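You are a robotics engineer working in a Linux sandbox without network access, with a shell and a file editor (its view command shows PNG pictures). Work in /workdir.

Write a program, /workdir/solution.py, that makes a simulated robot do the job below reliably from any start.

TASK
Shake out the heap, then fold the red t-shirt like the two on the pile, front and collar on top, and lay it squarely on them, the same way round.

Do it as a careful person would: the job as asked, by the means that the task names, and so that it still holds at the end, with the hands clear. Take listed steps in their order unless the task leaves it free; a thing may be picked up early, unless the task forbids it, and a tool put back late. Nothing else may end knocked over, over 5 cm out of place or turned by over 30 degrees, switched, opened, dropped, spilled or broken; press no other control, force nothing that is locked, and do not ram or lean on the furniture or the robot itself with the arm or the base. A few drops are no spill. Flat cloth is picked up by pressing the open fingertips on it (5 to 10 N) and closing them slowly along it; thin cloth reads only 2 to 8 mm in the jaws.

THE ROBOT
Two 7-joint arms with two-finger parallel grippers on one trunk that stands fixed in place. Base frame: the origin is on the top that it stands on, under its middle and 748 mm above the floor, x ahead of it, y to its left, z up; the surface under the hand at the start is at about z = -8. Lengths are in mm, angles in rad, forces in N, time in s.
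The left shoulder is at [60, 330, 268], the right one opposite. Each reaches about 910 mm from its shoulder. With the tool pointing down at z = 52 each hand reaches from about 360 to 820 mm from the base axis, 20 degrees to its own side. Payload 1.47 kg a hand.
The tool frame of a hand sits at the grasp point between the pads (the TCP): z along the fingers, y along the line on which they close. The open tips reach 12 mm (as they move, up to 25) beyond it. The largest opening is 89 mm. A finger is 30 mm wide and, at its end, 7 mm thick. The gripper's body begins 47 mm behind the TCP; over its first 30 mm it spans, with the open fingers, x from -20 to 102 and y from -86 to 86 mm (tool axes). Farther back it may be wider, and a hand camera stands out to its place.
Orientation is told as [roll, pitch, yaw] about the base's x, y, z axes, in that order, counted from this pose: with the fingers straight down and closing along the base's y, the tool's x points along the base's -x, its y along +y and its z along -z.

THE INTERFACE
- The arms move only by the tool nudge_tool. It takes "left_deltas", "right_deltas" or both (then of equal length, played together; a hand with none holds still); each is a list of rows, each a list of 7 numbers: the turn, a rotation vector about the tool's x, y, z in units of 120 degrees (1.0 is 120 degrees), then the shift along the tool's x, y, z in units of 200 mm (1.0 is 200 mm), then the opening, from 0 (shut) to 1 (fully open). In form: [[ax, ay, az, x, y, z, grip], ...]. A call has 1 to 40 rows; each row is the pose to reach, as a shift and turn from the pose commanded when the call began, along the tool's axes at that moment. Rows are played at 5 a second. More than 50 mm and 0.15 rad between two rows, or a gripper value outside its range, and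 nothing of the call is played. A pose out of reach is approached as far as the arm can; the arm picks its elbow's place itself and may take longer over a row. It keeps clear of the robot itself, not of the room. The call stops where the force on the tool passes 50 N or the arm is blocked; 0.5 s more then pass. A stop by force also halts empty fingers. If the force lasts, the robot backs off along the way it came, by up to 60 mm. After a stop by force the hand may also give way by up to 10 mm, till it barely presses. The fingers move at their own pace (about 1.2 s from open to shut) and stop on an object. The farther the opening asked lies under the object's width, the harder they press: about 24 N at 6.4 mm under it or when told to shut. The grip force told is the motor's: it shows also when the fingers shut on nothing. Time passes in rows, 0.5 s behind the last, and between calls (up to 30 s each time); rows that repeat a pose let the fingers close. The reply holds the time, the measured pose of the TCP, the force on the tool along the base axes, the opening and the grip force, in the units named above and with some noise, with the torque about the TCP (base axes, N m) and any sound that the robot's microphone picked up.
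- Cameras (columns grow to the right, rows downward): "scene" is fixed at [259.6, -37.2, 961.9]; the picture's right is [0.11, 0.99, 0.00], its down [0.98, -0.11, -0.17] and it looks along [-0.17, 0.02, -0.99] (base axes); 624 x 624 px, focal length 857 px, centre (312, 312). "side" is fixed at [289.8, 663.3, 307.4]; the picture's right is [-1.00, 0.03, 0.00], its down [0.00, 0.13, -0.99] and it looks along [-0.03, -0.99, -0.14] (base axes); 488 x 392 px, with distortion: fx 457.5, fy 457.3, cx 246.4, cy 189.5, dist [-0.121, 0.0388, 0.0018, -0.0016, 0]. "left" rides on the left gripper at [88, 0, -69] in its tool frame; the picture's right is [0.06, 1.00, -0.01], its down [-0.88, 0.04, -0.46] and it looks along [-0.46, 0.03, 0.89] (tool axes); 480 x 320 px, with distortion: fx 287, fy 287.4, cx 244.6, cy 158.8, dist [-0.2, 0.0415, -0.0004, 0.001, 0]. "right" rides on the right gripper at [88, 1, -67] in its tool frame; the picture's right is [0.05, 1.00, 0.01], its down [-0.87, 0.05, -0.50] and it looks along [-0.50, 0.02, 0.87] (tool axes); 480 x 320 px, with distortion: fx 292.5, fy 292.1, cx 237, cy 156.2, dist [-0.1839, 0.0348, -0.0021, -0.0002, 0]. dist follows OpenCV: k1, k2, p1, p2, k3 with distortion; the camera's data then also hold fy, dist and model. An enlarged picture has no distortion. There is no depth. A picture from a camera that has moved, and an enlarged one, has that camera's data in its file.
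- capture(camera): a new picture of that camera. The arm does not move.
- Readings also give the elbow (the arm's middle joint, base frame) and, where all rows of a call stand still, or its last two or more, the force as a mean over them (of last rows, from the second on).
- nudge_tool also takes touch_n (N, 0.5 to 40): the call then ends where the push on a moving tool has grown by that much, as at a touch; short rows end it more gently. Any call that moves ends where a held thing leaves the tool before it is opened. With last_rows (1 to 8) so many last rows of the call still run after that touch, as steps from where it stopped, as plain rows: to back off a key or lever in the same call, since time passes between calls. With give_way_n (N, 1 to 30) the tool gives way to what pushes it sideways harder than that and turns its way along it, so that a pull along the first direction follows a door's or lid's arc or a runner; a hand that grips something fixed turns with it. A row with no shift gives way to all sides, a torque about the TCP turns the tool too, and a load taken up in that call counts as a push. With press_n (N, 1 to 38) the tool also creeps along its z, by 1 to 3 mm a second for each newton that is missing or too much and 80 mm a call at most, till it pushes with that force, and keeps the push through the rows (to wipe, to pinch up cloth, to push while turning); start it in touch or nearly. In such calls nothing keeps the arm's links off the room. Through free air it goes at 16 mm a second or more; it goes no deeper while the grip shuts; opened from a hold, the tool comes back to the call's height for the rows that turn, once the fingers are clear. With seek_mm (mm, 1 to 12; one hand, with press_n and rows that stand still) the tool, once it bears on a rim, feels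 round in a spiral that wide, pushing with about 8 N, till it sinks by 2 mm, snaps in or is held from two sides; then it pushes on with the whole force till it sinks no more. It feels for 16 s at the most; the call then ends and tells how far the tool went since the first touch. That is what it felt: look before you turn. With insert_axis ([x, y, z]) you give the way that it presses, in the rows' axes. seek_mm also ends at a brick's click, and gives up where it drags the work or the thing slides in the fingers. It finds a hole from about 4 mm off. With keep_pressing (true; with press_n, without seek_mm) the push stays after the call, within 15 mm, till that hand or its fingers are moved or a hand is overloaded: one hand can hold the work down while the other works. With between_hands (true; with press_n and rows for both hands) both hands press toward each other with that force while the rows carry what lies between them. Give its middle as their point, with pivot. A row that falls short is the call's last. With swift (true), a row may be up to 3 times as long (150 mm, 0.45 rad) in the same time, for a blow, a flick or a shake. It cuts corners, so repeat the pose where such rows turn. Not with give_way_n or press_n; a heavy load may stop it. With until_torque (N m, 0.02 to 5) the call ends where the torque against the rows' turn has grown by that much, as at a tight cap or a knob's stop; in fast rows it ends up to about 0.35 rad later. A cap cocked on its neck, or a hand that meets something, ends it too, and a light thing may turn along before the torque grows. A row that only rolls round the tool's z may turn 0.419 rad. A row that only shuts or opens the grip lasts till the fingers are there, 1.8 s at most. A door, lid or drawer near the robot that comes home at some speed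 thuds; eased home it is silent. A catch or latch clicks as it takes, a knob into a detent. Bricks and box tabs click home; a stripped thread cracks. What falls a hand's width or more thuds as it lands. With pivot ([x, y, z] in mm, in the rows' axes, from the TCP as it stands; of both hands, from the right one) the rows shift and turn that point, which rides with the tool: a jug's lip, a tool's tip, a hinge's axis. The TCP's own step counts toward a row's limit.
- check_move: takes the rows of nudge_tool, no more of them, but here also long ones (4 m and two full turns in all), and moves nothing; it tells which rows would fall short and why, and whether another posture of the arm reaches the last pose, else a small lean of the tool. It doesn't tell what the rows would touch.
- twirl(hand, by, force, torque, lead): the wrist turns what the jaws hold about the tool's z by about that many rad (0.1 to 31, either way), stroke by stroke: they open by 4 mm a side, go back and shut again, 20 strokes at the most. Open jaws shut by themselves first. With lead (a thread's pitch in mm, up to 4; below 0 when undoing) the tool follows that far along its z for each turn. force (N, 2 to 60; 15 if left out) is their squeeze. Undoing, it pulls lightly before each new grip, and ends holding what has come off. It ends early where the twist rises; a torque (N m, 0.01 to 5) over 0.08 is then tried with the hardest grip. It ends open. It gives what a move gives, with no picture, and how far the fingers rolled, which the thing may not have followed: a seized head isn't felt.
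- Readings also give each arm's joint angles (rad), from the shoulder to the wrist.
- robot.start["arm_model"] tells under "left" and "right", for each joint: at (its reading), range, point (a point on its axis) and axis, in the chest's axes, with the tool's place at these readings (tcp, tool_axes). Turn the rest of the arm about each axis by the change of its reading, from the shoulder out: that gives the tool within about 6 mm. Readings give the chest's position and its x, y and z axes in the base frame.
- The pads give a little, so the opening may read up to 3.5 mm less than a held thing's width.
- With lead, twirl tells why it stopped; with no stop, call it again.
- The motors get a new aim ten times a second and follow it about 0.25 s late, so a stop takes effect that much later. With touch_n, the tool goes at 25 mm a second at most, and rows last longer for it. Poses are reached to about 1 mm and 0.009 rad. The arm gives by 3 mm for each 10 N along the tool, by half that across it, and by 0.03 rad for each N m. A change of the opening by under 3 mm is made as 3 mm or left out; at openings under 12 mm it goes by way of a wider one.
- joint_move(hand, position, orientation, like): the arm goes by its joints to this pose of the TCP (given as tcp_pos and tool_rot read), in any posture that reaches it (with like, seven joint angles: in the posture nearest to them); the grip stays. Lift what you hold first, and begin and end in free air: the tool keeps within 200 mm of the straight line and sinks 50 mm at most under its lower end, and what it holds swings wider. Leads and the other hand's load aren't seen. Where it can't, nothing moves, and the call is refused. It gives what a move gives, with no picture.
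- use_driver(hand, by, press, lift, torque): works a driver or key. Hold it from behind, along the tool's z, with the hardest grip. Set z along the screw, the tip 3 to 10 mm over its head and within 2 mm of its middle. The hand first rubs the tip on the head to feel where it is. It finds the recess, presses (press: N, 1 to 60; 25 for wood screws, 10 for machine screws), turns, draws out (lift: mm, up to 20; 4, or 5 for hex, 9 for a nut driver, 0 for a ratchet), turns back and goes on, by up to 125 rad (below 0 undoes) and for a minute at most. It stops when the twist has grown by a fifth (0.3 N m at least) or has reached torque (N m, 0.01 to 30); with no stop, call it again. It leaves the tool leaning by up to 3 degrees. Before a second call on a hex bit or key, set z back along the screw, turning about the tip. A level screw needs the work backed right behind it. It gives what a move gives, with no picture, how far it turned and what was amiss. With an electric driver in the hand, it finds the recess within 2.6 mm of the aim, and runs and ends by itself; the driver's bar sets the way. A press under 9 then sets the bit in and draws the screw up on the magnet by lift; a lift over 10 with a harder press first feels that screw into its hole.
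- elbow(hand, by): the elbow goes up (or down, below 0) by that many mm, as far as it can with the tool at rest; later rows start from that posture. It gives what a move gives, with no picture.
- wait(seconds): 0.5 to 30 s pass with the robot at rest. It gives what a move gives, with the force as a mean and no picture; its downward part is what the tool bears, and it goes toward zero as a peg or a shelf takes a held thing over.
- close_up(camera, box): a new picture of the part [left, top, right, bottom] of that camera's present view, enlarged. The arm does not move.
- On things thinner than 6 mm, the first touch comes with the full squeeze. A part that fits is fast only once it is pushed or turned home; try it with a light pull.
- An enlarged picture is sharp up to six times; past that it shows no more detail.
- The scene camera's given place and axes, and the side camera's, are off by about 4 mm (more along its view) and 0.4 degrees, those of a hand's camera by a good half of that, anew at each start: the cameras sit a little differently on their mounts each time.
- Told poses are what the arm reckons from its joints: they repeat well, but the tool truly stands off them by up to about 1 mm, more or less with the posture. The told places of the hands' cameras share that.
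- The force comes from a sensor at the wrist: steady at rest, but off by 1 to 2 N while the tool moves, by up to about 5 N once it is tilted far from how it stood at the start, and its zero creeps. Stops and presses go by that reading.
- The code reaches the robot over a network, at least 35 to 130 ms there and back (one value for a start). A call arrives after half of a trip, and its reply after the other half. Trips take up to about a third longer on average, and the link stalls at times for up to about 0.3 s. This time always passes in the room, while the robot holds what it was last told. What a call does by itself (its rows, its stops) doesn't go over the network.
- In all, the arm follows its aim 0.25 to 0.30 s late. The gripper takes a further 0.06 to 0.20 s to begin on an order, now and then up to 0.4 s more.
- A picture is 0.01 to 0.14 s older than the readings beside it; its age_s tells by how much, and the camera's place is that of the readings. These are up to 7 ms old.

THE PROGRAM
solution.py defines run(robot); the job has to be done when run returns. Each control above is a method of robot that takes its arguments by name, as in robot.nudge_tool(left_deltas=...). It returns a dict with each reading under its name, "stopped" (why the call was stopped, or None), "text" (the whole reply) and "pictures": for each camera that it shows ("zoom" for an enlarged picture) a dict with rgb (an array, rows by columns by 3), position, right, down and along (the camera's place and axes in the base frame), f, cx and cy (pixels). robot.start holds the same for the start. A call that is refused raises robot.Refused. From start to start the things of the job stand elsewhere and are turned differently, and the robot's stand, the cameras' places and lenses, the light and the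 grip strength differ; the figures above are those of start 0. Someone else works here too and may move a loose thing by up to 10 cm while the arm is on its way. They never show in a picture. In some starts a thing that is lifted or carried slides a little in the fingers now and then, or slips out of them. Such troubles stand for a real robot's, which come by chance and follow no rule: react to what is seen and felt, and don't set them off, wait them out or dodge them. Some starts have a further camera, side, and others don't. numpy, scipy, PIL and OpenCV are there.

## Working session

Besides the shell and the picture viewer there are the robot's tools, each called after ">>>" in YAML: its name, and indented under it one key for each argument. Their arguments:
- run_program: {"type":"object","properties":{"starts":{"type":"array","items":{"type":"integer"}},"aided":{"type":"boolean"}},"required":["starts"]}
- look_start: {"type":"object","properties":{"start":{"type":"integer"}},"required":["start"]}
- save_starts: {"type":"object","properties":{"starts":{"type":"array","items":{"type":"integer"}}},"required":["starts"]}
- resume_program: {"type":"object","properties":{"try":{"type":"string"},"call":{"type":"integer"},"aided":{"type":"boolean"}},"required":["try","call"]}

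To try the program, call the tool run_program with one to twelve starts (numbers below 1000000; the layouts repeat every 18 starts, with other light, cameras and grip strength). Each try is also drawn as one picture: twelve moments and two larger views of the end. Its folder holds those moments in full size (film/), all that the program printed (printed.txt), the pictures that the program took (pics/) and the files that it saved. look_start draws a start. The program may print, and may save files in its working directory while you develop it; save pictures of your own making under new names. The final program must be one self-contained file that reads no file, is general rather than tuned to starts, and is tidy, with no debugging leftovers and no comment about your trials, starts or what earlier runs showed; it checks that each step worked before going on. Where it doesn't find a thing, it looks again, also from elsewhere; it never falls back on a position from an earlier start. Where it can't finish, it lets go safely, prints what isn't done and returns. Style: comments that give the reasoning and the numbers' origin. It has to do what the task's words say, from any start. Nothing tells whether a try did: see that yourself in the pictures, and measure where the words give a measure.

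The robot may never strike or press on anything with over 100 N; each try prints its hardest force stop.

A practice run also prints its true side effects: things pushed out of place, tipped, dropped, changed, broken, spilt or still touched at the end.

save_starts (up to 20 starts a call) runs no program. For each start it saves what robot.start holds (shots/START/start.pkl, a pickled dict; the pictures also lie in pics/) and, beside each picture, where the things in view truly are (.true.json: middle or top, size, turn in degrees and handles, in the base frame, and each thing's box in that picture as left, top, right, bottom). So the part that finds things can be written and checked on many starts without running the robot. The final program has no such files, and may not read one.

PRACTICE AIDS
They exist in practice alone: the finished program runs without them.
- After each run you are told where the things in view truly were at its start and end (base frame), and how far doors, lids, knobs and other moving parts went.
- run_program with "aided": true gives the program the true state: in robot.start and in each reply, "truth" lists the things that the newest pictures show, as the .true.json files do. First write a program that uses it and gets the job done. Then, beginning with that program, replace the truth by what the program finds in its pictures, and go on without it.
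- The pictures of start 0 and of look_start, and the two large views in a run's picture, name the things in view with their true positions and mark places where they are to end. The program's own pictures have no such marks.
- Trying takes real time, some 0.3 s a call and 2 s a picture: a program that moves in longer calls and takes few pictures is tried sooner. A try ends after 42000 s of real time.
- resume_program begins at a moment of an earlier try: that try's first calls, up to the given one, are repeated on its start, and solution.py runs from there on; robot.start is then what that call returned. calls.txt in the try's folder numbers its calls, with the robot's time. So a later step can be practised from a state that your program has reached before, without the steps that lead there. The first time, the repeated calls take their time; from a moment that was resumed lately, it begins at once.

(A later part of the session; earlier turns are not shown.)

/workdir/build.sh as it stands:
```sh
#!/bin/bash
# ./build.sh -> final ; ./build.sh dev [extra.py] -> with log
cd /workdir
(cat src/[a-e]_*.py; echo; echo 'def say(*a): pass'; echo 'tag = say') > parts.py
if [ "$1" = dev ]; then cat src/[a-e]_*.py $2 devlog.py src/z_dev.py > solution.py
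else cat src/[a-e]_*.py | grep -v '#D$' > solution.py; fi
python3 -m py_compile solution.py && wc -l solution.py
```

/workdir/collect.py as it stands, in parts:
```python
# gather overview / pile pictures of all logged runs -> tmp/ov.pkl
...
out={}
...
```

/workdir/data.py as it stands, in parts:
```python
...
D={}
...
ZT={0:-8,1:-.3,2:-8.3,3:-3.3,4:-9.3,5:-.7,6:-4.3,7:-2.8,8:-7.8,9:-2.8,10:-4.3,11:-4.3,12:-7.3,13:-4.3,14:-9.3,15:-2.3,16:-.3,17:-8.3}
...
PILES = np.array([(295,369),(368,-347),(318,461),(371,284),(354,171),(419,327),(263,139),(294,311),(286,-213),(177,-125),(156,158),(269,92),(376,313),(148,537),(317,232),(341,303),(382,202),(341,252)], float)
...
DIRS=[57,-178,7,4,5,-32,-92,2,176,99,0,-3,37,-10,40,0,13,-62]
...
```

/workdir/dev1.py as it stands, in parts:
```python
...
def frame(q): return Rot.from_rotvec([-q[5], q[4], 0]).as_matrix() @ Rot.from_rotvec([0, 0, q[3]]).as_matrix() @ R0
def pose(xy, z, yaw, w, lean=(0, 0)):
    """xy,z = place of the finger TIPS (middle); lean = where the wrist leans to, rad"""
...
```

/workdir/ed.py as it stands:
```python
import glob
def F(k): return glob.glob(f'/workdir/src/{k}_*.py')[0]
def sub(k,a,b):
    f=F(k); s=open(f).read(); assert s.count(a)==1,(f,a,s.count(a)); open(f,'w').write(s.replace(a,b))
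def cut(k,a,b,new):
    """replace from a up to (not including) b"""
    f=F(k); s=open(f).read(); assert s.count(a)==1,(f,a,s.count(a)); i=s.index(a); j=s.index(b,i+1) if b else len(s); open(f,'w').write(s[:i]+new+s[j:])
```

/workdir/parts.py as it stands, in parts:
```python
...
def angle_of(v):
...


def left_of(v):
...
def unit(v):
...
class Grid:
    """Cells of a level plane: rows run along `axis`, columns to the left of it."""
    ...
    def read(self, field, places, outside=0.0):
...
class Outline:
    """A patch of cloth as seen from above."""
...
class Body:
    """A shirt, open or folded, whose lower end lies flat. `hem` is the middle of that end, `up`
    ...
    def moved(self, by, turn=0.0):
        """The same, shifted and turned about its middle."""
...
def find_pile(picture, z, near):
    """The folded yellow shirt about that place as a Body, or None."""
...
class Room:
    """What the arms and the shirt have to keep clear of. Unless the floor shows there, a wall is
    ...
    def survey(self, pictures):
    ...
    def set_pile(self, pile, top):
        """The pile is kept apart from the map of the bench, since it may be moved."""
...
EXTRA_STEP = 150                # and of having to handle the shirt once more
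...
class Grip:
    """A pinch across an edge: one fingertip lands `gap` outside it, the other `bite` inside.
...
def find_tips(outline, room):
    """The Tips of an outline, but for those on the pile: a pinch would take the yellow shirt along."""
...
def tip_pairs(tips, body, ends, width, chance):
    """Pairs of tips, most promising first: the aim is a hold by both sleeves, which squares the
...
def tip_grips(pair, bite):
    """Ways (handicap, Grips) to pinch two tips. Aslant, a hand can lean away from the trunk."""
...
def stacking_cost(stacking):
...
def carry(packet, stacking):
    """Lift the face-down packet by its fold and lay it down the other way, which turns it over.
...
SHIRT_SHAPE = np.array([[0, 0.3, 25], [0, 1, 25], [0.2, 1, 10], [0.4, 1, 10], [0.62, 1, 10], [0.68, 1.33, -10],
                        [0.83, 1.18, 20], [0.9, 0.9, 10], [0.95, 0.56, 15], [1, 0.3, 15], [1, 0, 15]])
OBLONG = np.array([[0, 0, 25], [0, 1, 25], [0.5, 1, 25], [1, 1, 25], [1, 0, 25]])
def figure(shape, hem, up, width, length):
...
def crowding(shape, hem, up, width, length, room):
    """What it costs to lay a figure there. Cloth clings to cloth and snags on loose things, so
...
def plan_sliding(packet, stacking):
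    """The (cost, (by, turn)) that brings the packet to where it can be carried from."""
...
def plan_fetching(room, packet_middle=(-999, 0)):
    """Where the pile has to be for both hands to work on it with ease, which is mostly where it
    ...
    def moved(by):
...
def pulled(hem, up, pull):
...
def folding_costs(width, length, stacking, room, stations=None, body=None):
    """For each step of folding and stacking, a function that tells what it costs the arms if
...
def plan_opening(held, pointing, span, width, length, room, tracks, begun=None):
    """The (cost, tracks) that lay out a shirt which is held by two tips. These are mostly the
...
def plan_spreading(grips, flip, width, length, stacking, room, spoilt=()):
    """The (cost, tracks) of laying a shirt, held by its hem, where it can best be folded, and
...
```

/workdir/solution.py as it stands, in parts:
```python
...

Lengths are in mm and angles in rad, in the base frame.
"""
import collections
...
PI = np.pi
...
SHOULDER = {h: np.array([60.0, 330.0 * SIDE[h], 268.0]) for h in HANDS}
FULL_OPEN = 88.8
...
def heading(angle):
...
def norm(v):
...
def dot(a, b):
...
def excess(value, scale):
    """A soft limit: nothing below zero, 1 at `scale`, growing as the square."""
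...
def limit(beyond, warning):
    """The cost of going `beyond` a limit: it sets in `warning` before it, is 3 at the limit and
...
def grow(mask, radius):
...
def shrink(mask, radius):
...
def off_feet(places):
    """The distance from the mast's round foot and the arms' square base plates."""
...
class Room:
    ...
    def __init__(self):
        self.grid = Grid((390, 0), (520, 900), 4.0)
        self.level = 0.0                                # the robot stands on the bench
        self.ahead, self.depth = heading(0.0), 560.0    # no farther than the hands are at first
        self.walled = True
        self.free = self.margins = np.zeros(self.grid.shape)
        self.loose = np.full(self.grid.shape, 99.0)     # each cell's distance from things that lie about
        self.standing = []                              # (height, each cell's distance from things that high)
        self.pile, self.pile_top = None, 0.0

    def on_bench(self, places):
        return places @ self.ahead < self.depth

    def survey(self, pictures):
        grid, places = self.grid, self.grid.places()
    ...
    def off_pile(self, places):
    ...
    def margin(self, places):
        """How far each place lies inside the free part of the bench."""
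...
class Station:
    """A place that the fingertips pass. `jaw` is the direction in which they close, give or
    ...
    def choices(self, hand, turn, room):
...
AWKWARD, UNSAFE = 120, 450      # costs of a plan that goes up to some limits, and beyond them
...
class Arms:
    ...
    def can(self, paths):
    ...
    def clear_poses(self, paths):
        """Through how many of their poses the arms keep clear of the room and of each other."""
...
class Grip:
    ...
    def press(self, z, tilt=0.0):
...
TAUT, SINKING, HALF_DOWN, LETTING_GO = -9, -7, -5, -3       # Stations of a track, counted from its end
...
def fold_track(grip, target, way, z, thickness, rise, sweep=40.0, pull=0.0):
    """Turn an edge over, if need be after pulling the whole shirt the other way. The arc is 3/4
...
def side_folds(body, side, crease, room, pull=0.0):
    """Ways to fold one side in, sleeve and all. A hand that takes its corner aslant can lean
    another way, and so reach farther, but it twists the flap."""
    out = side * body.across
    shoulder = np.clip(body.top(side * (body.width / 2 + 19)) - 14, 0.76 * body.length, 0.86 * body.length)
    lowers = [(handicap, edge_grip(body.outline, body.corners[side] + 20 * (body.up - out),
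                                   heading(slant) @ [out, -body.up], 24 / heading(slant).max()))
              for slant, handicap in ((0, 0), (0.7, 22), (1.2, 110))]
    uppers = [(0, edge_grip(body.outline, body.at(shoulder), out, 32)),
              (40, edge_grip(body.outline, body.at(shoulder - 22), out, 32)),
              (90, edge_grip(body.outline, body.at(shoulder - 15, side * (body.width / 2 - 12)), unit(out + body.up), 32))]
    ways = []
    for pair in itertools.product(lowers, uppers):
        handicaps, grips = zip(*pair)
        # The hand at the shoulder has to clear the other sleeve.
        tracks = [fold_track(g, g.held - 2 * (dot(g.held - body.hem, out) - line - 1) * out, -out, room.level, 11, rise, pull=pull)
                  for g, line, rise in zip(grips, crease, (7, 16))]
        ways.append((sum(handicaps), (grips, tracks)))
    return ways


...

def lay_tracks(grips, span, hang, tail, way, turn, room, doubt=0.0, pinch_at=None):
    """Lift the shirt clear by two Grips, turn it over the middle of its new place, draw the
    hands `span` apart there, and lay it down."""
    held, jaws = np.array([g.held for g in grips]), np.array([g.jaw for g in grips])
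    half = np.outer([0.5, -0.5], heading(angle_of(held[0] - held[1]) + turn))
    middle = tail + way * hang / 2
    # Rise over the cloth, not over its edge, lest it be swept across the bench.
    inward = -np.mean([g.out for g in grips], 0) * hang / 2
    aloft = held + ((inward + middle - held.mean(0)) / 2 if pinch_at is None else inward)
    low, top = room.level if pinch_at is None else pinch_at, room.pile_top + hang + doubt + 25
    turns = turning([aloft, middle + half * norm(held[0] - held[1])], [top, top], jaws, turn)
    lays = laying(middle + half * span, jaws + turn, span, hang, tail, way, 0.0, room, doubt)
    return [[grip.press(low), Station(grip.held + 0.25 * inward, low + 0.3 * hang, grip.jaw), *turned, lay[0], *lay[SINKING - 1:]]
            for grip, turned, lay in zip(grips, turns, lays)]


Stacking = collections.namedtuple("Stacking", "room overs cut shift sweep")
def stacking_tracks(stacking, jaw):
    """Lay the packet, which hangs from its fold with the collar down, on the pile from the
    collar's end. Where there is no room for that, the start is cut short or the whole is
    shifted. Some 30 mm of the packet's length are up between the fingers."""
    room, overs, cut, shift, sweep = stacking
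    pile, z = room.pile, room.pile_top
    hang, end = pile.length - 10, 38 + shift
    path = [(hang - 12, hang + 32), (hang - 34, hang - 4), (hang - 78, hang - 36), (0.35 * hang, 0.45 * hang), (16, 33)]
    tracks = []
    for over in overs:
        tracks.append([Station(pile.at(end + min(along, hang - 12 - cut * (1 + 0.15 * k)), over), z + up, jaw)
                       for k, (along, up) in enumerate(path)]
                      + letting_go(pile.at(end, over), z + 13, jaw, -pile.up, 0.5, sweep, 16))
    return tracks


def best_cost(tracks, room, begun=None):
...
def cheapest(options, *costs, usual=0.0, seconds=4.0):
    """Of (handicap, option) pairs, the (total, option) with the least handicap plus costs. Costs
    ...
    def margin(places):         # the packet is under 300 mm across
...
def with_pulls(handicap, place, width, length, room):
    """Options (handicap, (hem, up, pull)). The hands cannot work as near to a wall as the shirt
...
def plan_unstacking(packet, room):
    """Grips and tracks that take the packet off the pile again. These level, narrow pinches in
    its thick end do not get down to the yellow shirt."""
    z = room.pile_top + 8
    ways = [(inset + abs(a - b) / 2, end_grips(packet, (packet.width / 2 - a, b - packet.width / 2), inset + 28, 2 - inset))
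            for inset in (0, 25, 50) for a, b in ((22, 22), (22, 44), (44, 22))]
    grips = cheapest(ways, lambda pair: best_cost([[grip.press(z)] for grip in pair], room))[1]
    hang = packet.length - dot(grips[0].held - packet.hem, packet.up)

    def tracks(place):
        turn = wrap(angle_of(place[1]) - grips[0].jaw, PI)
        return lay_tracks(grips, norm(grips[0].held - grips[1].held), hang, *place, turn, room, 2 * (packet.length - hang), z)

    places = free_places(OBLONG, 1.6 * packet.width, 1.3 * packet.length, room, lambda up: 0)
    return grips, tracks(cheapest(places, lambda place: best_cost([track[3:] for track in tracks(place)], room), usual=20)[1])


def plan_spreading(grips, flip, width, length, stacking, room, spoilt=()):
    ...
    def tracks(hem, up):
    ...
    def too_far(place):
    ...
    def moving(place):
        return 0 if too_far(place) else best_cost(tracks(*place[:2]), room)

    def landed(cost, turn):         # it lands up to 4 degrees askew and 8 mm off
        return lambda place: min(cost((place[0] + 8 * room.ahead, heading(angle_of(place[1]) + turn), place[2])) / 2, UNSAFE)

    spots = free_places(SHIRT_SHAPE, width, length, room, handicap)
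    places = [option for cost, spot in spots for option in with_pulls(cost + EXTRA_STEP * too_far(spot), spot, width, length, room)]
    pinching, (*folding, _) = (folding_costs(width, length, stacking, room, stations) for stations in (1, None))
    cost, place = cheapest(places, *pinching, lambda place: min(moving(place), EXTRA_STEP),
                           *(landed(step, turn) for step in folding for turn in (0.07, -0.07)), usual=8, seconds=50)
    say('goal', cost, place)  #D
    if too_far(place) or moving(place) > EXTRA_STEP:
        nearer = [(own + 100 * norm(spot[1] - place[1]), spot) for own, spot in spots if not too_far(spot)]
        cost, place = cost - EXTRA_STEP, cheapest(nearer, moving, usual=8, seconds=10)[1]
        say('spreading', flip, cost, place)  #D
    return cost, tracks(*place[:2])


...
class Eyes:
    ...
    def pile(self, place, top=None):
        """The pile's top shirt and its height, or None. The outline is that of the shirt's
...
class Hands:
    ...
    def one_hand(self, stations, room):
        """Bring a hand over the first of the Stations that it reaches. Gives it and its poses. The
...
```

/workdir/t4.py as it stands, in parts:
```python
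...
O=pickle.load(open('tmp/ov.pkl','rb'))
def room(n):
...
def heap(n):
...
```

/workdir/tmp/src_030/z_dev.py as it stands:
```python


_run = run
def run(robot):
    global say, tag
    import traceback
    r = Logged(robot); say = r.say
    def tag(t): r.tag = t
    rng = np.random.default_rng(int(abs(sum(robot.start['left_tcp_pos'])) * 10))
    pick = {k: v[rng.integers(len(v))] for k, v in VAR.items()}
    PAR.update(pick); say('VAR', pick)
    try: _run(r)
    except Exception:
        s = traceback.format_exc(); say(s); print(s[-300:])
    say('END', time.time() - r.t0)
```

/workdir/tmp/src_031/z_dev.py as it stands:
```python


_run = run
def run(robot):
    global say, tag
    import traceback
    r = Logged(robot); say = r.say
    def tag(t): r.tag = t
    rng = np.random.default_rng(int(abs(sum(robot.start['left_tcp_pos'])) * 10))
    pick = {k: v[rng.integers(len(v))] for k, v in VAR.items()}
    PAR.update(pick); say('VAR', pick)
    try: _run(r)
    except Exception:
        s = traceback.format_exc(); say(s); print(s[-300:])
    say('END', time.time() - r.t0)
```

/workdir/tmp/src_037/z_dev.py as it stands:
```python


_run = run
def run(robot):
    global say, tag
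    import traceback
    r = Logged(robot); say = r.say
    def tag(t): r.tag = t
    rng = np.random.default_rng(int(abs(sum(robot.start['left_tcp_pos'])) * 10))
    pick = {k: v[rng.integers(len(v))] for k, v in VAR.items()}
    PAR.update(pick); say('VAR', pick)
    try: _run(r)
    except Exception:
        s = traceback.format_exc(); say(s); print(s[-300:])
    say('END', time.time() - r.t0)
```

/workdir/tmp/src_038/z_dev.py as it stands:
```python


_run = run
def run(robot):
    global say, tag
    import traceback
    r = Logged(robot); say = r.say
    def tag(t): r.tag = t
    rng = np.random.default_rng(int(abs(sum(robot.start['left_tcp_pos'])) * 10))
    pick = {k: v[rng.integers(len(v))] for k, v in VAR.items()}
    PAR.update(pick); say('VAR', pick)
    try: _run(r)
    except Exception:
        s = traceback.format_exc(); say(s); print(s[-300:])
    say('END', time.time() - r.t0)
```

View /workdir/tmp/a.png

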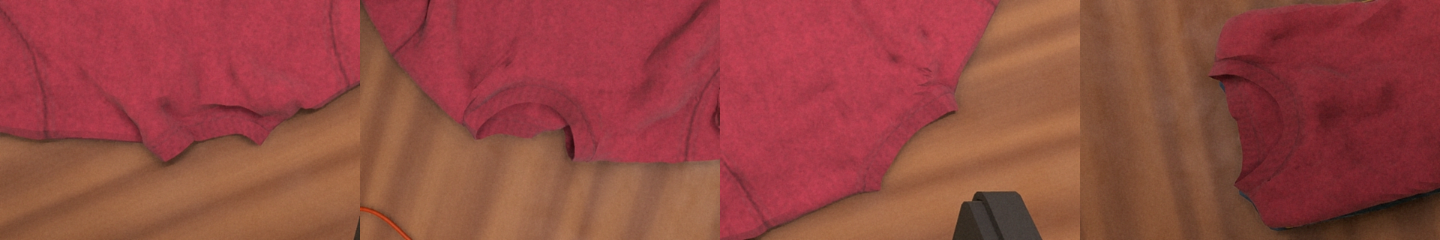

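```bash
cd /workdir && export OMP_NUM_THREADS=1 && ./build.sh && (python3 -m pyflakes solution.py 2>&1 | head); grep -nE 'say\(|tag\(|PAR|#D|open\(|pickle|start [0-9]|trial|\brun [0-9]|layout' solution.py; awk 'length>125' solution.py | wc -l; awk '{ if (length>m) m=length } END {print m}' solution.py
python3 - <<'E'
import ast,re,collections
s=open('/workdir/solution.py').read(); t=ast.parse(s)
names=[n.name for n in ast.walk(t) if isinstance(n,(ast.FunctionDef,ast.ClassDef))]+[x.id for n in t.body if isinstance(n,ast.Assign) for x in ast.walk(n.targets[0]) if isinstance(x,ast.Name)]
print([n for n in names if len(re.findall(r'\b'+n+r'\b',s))<2])
for f in ast.walk(t):
    if isinstance(f,ast.FunctionDef):
        st={x.id for x in ast.walk(f) if isinstance(x,ast.Name) and isinstance(x.ctx,ast.Store)}|{a.arg for a in f.args.args}; ld={x.id for x in ast.walk(f) if isinstance(x,ast.Name) and isinstance(x.ctx,ast.Load)}
        u=st-ld-{'_','self'}
        if u: print(f.name,u)
E
cat > t52.py <<'E'
# planner feasibility with the pile turned otherwise
from t4 import *
import parts
from data import DIRS
N={n%18:n for n in sorted(O) if n>600 and n!=641}
def g(a):
    k,turn=a; n=N[k]; t=time.time()
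    r=Room(); r.survey(O[n]['ov']); p=find_pile(O[n]['pile'][-1],ZT[k]+27,PILES[k]) or find_pile(O[n]['pile'][0],ZT[k]+27,PILES[k])
    r.level=ZT[k]; r.set_pile(p,ZT[k]+35); r.set_pile(p.moved(np.zeros(2),np.radians(turn-DIRS[k])),ZT[k]+35)
    s=f'{k} dir {turn}'
    try:
        by,st=plan_fetching(r); s+=f' by {by} stack {stacking_cost(st):.0f}'
        G=tip_grips(tip_pairs(find_tips(heap(n),r),None,None,320,None)[0],42)[0][1]
        c,tr=plan_opening([g.held for g in G],G[0].out+G[1].out,416,320,436,r,functools.partial(lay_tracks,G))
        e=np.array([t_[-3].pose[:2] for t_ in tr]); up=unit(tr[0][-1].pose[:2]-e[0]); a=e.mean(0)-250*up
        s+=f' open {c:.0f}'
        G=[Grip(a+k*143*left_of(up),-up,24,8) for k in (1,-1)]
        S={}; parts.say=lambda *a: S.update({a[0]:a}); c,tr=plan_spreading(G,False,320,436,st,r); pl=S['goal'][2]; s+=' TWO'*('spreading' in S)
        s+=f' spread {c:.0f} fold {np.array([f(pl) for f in folding_costs(320,436,st,r)])} crowd {crowding(SHIRT_SHAPE,*pl[:2],320,436,r):.0f} {np.degrees(angle_of(pl[1])):.0f}'
        hem,up=pulled(*pl); end=hem+218*up; grid=Grid(hem+up*218,250,3.,up); cells=(figure(OBLONG,end,up,172,218)-grid.origin)@grid.axes.T/3
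        pk=Body(Outline(grid,cv2.fillPoly(np.zeros(grid.shape,np.uint8),[cells[:,::-1].round().astype(np.int32)],1)>0),end,up,172)
        by2,st=plan_fetching(r,pk.outline.middle); cc=carry(pk,st)[0]; s+=f' by2 {by2} carry {cc:.0f}'
        if cc>EXTRA_STEP: c,w=plan_sliding(pk,st); s+=f' slide {c:.0f} {w[0]} {w[1]:.1f} -> {carry(pk.moved(*w),st)[0]:.0f}'
    except Impossible as e: s+=' IMPOSSIBLE'
    print(s,f'{time.time()-t:.0f}s',flush=True)
if __name__=='__main__':
    A=[tuple(map(int,a.split(','))) for a in sys.argv[1:]] or [(k,(t+(180 if k in(1,8,9) else 0)+180)%360-180) for k in range(18) for t in (-100,-65,-30,30,65,100)]
    Pool(2).map(g,A,1)
E
timeout 250 python3 collect.py; nohup python3 t52.py > tmp/t52.txt 2>&1 &
```

```text
2203 solution.py
python3.13: No module named pyflakes
584:PARKED = {hand: resting(hand, 0.75 * SIDE[hand]) for hand in HANDS}     # out of the other's view
1542:        self.arms.reach({hand: views[hand].poses[0], OTHER[hand]: PARKED[OTHER[hand]]})
1681:            arms.reach({hand: shifted(pose, up=130), OTHER[hand]: PARKED[OTHER[hand]]})
1779:            self.arms.reach(stand_off({hand: poses[0], OTHER[hand]: PARKED[OTHER[hand]]}, room, 150))
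17
140
[]
laying {'track'}
211
```

```bash
cd /workdir && grep -v '#D$' -n src/[a-e]_*.py | awk -F: '{l=$0; sub(/^[^:]*:[^:]*:/,"",l); if (length(l)>124) print}' | cut -c5-
```

```text
b_see.py:404:        self.standing = [(height, cell * ndimage.distance_transform_edt(~(things & grow(shrink(things, width / 2 / cell), width / cell))))
b_see.py:406:        loose = ~self.free & self.on_bench(places + 20 * self.ahead) & (off_feet(places) > 16) & (self.off_pile(places) > 100)
b_see.py:449:        return cost + limit(np.where(self.off_pile(camera[..., :2]) < 20, self.pile_top + 12, self.level) - bottoms[..., 3], 15)
c_arm.py:46:    return np.array([*(SHOULDER[hand][:2] + 245 * heading(bearing)), 390, PI + bearing, *(0.3 * heading(bearing)), FULL_OPEN])
c_arm.py:250:    ways = [(hand, [station.choices(hand, turn * PI, room) for station in stations]) for hand in HANDS for turn in range(-1, 4)]
c_arm.py:253:    return sum(choices.cost[0] for choices in easy) + UNSAFE * (len(way) - len(easy)), hand, [choices.poses[0] for choices in easy]
d_plan.py:146:        tracks = [fold_track(g, g.held - 2 * (dot(g.held - body.hem, out) - line - 1) * out, -out, room.level, 11, rise, pull=pull)
d_plan.py:158:    return [(40 - sweep, (grips, [fold_track(*pair, body.up, room.level + 2, 18, 14, sweep) for pair in zip(grips, targets)]))
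d_plan.py:188:    return [[grip.press(low), Station(grip.held + 0.25 * inward, low + 0.3 * hang, grip.jaw), *turned, lay[0], *lay[SINKING - 1:]]
d_plan.py:241:    return [((a + b) / 3 + excess(cut, 7) + abs(shift) + (40 - sweep) / 3, Stacking(room, (wide - a, b - wide), cut, shift, sweep))
d_plan.py:286:    return (excess(np.r_[shape[:, 2], shape[::-1, 2]] - room.margin(rim), 7).sum(-1) + excess(25 - nearest, 1.4) + excess(-8 - on_feet, 2)
d_plan.py:408:        return min(carry(packet, stacking)[0], EXTRA_STEP) + excess(30 - stacking.room.off_pile(packet.outline.edge).min(), 3)
d_plan.py:437:    shape = np.array([[0.1, 0.3, 25], [0.1, 1, 35], [0.4, 1, 20], [0.7, 1.1, 10], [1.08, wide, 25], [1.08, 0.7, 10], [1.08, 0.25, 10]])
d_plan.py:457:        return lay_tracks(grips, norm(grips[0].held - grips[1].held), hang, *place, turn, room, 2 * (packet.length - hang), z)
d_plan.py:460:    return grips, tracks(cheapest(places, lambda place: best_cost([track[3:] for track in tracks(place)], room), usual=20)[1])
d_plan.py:482:        return lambda place: min(cost((place[0] + 8 * room.ahead, heading(angle_of(place[1]) + turn), place[2])) / 2, UNSAFE)
d_plan.py:485:    places = [option for cost, spot in spots for option in with_pulls(cost + EXTRA_STEP * too_far(spot), spot, width, length, room)]
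e_job.py:350:        hand, poses = self.one_hand([Station(place, z, angle_of(body.up), 34, pressing=True) for place in places], self.room)
e_job.py:662:            better = next((paths for paths in amended if self.arms.clear_poses(paths) == len(paths["left"]) and self.arms.can(paths)), None)
```

```bash
cd /workdir && export OMP_NUM_THREADS=1 && cat > p.py <<'E'
from ed import *
sub('b','''        self.standing = [(height, cell * ndimage.distance_transform_edt(~(things & grow(shrink(things, width / 2 / cell), width / cell))))
                         for width, height in ((44, 130), (90, 280))]
        loose = ~self.free & self.on_bench(places + 20 * self.ahead) & (off_feet(places) > 16) & (self.off_pile(places) > 100)
''','''        self.standing = []
        for width, height in ((44, 130), (90, 280)):
            that_wide = things & grow(shrink(things, width / 2 / cell), width / cell)
            self.standing.append((height, cell * ndimage.distance_transform_edt(~that_wide)))
        loose = (~self.free & self.on_bench(places + 20 * self.ahead) & (off_feet(places) > 16)
                 & (self.off_pile(places) > 100))
''')
sub('b','''        return cost + limit(np.where(self.off_pile(camera[..., :2]) < 20, self.pile_top + 12, self.level) - bottoms[..., 3], 15)
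''','''        under_camera = np.where(self.off_pile(camera[..., :2]) < 20, self.pile_top + 12, self.level)
        return cost + limit(under_camera - bottoms[..., 3], 15)
''')
sub('c','''    return np.array([*(SHOULDER[hand][:2] + 245 * heading(bearing)), 390, PI + bearing, *(0.3 * heading(bearing)), FULL_OPEN])
''','''    way = heading(bearing)
    return np.array([*(SHOULDER[hand][:2] + 245 * way), 390, PI + bearing, *(0.3 * way), FULL_OPEN])
''')
sub('c','''for station in stations]) for hand in HANDS for turn in range(-1, 4)]''','''for station in stations])
            for hand in HANDS for turn in range(-1, 4)]''')
sub('c','''    return sum(choices.cost[0] for choices in easy) + UNSAFE * (len(way) - len(easy)), hand, [choices.poses[0] for choices in easy]
''','''    cost = sum(choices.cost[0] for choices in easy) + UNSAFE * (len(way) - len(easy))
    return cost, hand, [choices.poses[0] for choices in easy]
''')
sub('d','''        tracks = [fold_track(g, g.held - 2 * (dot(g.held - body.hem, out) - line - 1) * out, -out, room.level, 11, rise, pull=pull)
                  for g, line, rise in zip(grips, crease, (7, 16))]
''','''        tracks = [fold_track(grip, target, -out, room.level, 11, rise, pull=pull)
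                  for grip, target, rise in zip(grips, targets, (7, 16))]
''')
sub('d','''        # The hand at the shoulder has to clear the other sleeve.
''','''        targets = [g.held - 2 * (dot(g.held - body.hem, out) - line - 1) * out for g, line in zip(grips, crease)]
        # The hand at the shoulder has to clear the other sleeve.
''')
sub('d','''    return [(40 - sweep, (grips, [fold_track(*pair, body.up, room.level + 2, 18, 14, sweep) for pair in zip(grips, targets)]))
            for sweep in (40, 22)]
''','''    return [(40 - sweep, (grips, [fold_track(grip, target, body.up, room.level + 2, 18, 14, sweep)
                                  for grip, target in zip(grips, targets)])) for sweep in (40, 22)]
''')
sub('d','''    return [[grip.press(low), Station(grip.held + 0.25 * inward, low + 0.3 * hang, grip.jaw), *turned, lay[0], *lay[SINKING - 1:]]
            for grip, turned, lay in zip(grips, turns, lays)]
''','''    return [[grip.press(low), Station(grip.held + 0.25 * inward, low + 0.3 * hang, grip.jaw),
             *swing, lay[0], *lay[SINKING - 1:]] for grip, swing, lay in zip(grips, turns, lays)]
''')
sub('d','''+ (40 - sweep) / 3, Stacking(room,''','''+ (40 - sweep) / 3,
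             Stacking(room,''')
sub('d','''    return (excess(np.r_[shape[:, 2], shape[::-1, 2]] - room.margin(rim), 7).sum(-1) + excess(25 - nearest, 1.4) + excess(-8 - on_feet, 2)
            + excess(25 - room.margin(inside), 7).sum(-1) + excess(35 - room.off_pile(rim), 3.5).sum(-1))
''','''    wanted = np.r_[shape[:, 2], shape[::-1, 2]]
    return (excess(wanted - room.margin(rim), 7).sum(-1) + excess(25 - room.margin(inside), 7).sum(-1)
            + excess(35 - room.off_pile(rim), 3.5).sum(-1) + excess(25 - nearest, 1.4) + excess(-8 - on_feet, 2))
''')
sub('d','''        return min(carry(packet, stacking)[0], EXTRA_STEP) + excess(30 - stacking.room.off_pile(packet.outline.edge).min(), 3)
''','''        gap = stacking.room.off_pile(packet.outline.edge).min()
        return min(carry(packet, stacking)[0], EXTRA_STEP) + excess(30 - gap, 3)
''')
sub('d','''[0.7, 1.1, 10], [1.08, wide, 25],''','''[0.7, 1.1, 10],
                      [1.08, wide, 25],''')
sub('d','''    hang = packet.length - dot(grips[0].held - packet.hem, packet.up)
''','''    span, hang = norm(grips[0].held - grips[1].held), packet.length - dot(grips[0].held - packet.hem, packet.up)
''')
sub('d','''lay_tracks(grips, norm(grips[0].held - grips[1].held), hang,''','''lay_tracks(grips, span, hang,''')
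sub('d','''    return grips, tracks(cheapest(places, lambda place: best_cost([track[3:] for track in tracks(place)], room), usual=20)[1])
''','''    _, best = cheapest(places, lambda place: best_cost([track[3:] for track in tracks(place)], room), usual=20)
    return grips, tracks(best)
''')
sub('d','''    def landed(cost, turn):         # it lands up to 4 degrees askew and 8 mm off
        return lambda place: min(cost((place[0] + 8 * room.ahead, heading(angle_of(place[1]) + turn), place[2])) / 2, UNSAFE)
''','''    def landed(cost, turn, place):      # it lands up to 4 degrees askew and 8 mm off
        hem, up, pull = place
        return min(cost((hem + 8 * room.ahead, heading(angle_of(up) + turn), pull)) / 2, UNSAFE)
''')
sub('d','''    places = [option for cost, spot in spots for option in with_pulls(cost + EXTRA_STEP * too_far(spot), spot, width, length, room)]
''','''    places = [option for cost, spot in spots
              for option in with_pulls(cost + EXTRA_STEP * too_far(spot), spot, width, length, room)]
''')
sub('d','''    cost, place = cheapest(places, *pinching, lambda place: min(moving(place), EXTRA_STEP),
                           *(landed(step, turn) for step in folding for turn in (0.07, -0.07)), usual=8, seconds=50)
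''','''    askew = [functools.partial(landed, step, turn) for step in folding for turn in (0.07, -0.07)]
    cost, place = cheapest(places, *pinching, lambda place: min(moving(place), EXTRA_STEP), *askew, usual=8, seconds=50)
''')
sub('e','''        hand, poses = self.one_hand([Station(place, z, angle_of(body.up), 34, pressing=True) for place in places], self.room)
''','''        stations = [Station(place, z, angle_of(body.up), 34, pressing=True) for place in places]
        hand, poses = self.one_hand(stations, self.room)
''')
sub('e','''            better = next((paths for paths in amended if self.arms.clear_poses(paths) == len(paths["left"]) and self.arms.can(paths)), None)
''','''            better = next((paths for paths in amended
                           if self.arms.clear_poses(paths) == len(paths["left"]) and self.arms.can(paths)), None)
''')
sub('d','hang, end = pile.length - 10, 38 + shift','hang, end = pile.length - 10, 41 + shift')
sub('a','''Lengths are in mm and angles in rad, in the base frame.
''','''The shirt is lifted by two tips and shaken, laid face down by its hem, folded side, side and hem,
and turned over onto the pile. Each step is planned with a model of the arms and the room, and
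checked in the hands' cameras before the next one begins.

Lengths are in mm and angles in rad, in the base frame.
''')
E
PYTHONPATH=. python3 p.py && ./build.sh && awk 'length>124' solution.py; timeout 500 python3 fake2.py 2>&1 | grep -v route | cut -c1-150 | head -42 | tail -22; cat tmp/t52.txt
```

```text
2224 solution.py
drift [0. 0.]
expect 255.39375 445.0 got [602.1 -25.2] [-1.  0.] 251.08333333333334 441.5 2.0607677256969947 60.82781456953643
plan 5
drift [0. 0.]
drift [0. 0.]
expect 186.0 445.0 got [602.2 -60.3] [-1. -0.] 193.76470588235293 438.5 2.9103815887476845 2.7865168539325964
tuck 200.0 -1 99.5 96.7134831460674
tuck 200.0 -1 99.5 96.7134831460674
plan 30
drift [0. 0.]
drift [0. 0.]
stacking 18.720552292367714 ((np.float64(62.34375), np.float64(-62.34375)), 0, 0, 40)
expect 186.0 222.5 got [380.9 -63. ] [-1. -0.] 195.0 214.5 3.1069031916827816 3.6710526315789593
carry 24.91635334362771
plan 25
drift [0. 0.]
drift [0. 0.]
drift [0. 0.]
drift [0. 0.]
   sides []
collar error 12
   sides []
0 dir -65 by [0. 0.] stack 49 open 25 spread 115 fold [ 7. 26.  4. 57.] crowd 0 140 by2 [0. 0.] carry 57 99s
0 dir -100 by [0. 0.] stack 50 open 32 spread 126 fold [ 5. 30.  4. 70.] crowd 0 140 by2 [0. 0.] carry 70 101s
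```

```bash
cd /workdir && ./build.sh && grep -c '#D' solution.py; pgrep -fc t52.py; cat tmp/t52.txt
```

```text
2224 solution.py
0
3
0 dir -65 by [0. 0.] stack 49 open 25 spread 115 fold [ 7. 26.  4. 57.] crowd 0 140 by2 [0. 0.] carry 57 99s
0 dir -100 by [0. 0.] stack 50 open 32 spread 126 fold [ 5. 30.  4. 70.] crowd 0 140 by2 [0. 0.] carry 70 101s
0 dir 30 by [0. 0.] stack 34 open 13 spread 102 fold [ 5. 34.  5. 43.] crowd 0 -150 by2 [0. 0.] carry 43 106s
0 dir -30 by [0. 0.] stack 41 open 18 spread 116 fold [ 6. 44.  5. 49.] crowd 0 150 by2 [0. 0.] carry 49 113s
0 dir 100 by [0. 0.] stack 18 open 33 spread 99 fold [ 7. 25. 11. 32.] crowd 0 -90 by2 [0. 0.] carry 32 71s
0 dir 65 by [0. 0.] stack 43 open 21 spread 121 fold [ 9. 39.  5. 50.] crowd 0 -170 by2 [0. 0.] carry 50 94s
1 dir 80 by [0. 0.] stack 29 open 30 spread 103 fold [ 8. 21. 13. 33.] crowd 0 -90 by2 [0. 0.] carry 33 62s
1 dir 150 by [0. 0.] stack 19 open 15 spread 67 fold [ 6. 12.  7. 24.] crowd 0 0 by2 [0. 0.] carry 24 27s
1 dir 115 by [0. 0.] stack 35 open 20 spread 91 fold [ 7. 12.  7. 41.] crowd 0 0 by2 [0. 0.] carry 41 70s
1 dir -150 by [0. 0.] stack 8 open 17 spread 72 fold [ 7. 17.  5. 17.] crowd 0 10 by2 [0. 0.] carry 17 14s
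1 dir -115 by [0. 0.] stack 9 open 24 spread 76 fold [ 9. 16.  7. 17.] crowd 0 10 by2 [0. 0.] carry 17 17s
1 dir -80 by [0. 0.] stack 28 open 34 spread 113 fold [ 8. 16. 12. 47.] crowd 0 90 by2 [0. 0.] carry 47 96s
2 dir -100 by [  20. -220.] stack 19 open 28 spread 91 fold [ 9. 26.  5. 32.] crowd 0 170 by2 [  20. -200.] carry 34 140s
2 dir -65 by [ 100. -140.] stack 13 open 20 spread 79 fold [ 5. 39.  5. 22.] crowd 0 170 by2 [ 100. -140.] carry 22 75s
2 dir -30 by [0. 0.] stack 41 open 10 spread 97 fold [ 6. 36.  4. 47.] crowd 0 160 by2 [0. 0.] carry 47 78s
2 dir 30 by [0. 0.] stack 27 open 11 spread 83 fold [ 7. 29.  5. 36.] crowd 0 -170 by2 [0. 0.] carry 36 61s
2 dir 100 by [0. 0.] stack 33 open 35 spread 107 fold [ 5. 18.  9. 44.] crowd 0 -90 by2 [0. 0.] carry 44 101s
3 dir -100 by [0. 0.] stack 21 open 36 spread 92 fold [ 9. 25.  6. 36.] crowd 0 170 by2 [0. 0.] carry 36 56s
2 dir 65 by [ -40. -280.] stack 17 open 20 spread 114 fold [ 7. 31. 12. 41.] crowd 0 -90 by2 [-20. -60.] carry 193 slide 75 [ 0. 20.] -0.3 -> 56 189s
3 dir -65 by [0. 0.] stack 20 open 22 spread 83 fold [ 9. 24.  6. 28.] crowd 0 170 by2 [0. 0.] carry 28 31s
3 dir -30 by [0. 0.] stack 15 open 12 spread 76 fold [ 5. 34.  5. 25.] crowd 0 170 by2 [0. 0.] carry 25 16s
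3 dir 30 by [0. 0.] stack 18 open 10 spread 74 fold [ 7. 34.  6. 23.] crowd 0 -170 by2 [0. 0.] carry 23 22s
3 dir 65 by [0. 0.] stack 22 open 18 spread 84 fold [ 5. 29.  5. 32.] crowd 0 170 by2 [0. 0.] carry 32 46s
3 dir 100 by [0. 0.] stack 8 open 35 spread 89 fold [ 8. 22. 14. 19.] crowd 0 -90 by2 [0. 0.] carry 19 43s
4 dir -65 by [0. 0.] stack 10 open 20 spread 162 fold [ 8. 69. 13. 31.] crowd 0 180 by2 [0. 0.] carry 31 20s
4 dir -100 by [0. 0.] stack 12 open 33 TWO spread 128 fold [ 5. 43.  6. 45.] crowd 0 -10 by2 [0. 0.] carry 45 52s
4 dir -30 by [0. 0.] stack 12 open 10 spread 128 fold [ 6. 64. 15. 23.] crowd 6 170 by2 [0. 0.] carry 23 21s
4 dir 30 by [0. 0.] stack 17 open 11 spread 166 fold [ 9. 85. 15. 23.] crowd 0 180 by2 [0. 0.] carry 23 39s
4 dir 65 by [0. 0.] stack 10 open 19 spread 209 fold [ 8. 65. 12. 27.] crowd 61 180 by2 [0. 0.] carry 27 39s
4 dir 100 by [0. 0.] stack 7 open 38 spread 117 fold [ 7. 43.  5. 15.] crowd 1 -10 by2 [0. 0.] carry 15 32s
5 dir -65 by [0. 0.] stack 15 open 19 spread 74 fold [ 5. 32.  5. 25.] crowd 0 160 by2 [0. 0.] carry 25 24s
5 dir -100 by [0. 0.] stack 35 open 30 spread 93 fold [ 5. 29.  4. 46.] crowd 0 150 by2 [0. 0.] carry 46 58s
5 dir -30 by [0. 0.] stack 10 open 11 spread 75 fold [ 6. 47.  5. 19.] crowd 0 170 by2 [0. 0.] carry 19 13s
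5 dir 30 by [0. 0.] stack 16 open 10 spread 70 fold [ 6. 32.  5. 21.] crowd 0 -170 by2 [0. 0.] carry 21 22s
5 dir 65 by [0. 0.] stack 23 open 18 spread 82 fold [ 7. 32.  5. 30.] crowd 0 -170 by2 [0. 0.] carry 30 34s
5 dir 100 by [0. 0.] stack 7 open 30 spread 74 fold [ 7. 16. 12. 13.] crowd 0 -90 by2 [0. 0.] carry 13 25s
6 dir -65 by [0. 0.] stack 18 open 21 spread 174 fold [35. 33. 10. 33.] crowd 0 -130 by2 [0. 0.] carry 33 82s
6 dir -100 by [0. 0.] stack 37 open 38 spread 210 fold [31. 28.  6. 53.] crowd 32 -130 by2 [0. 0.] carry 53 95s
```

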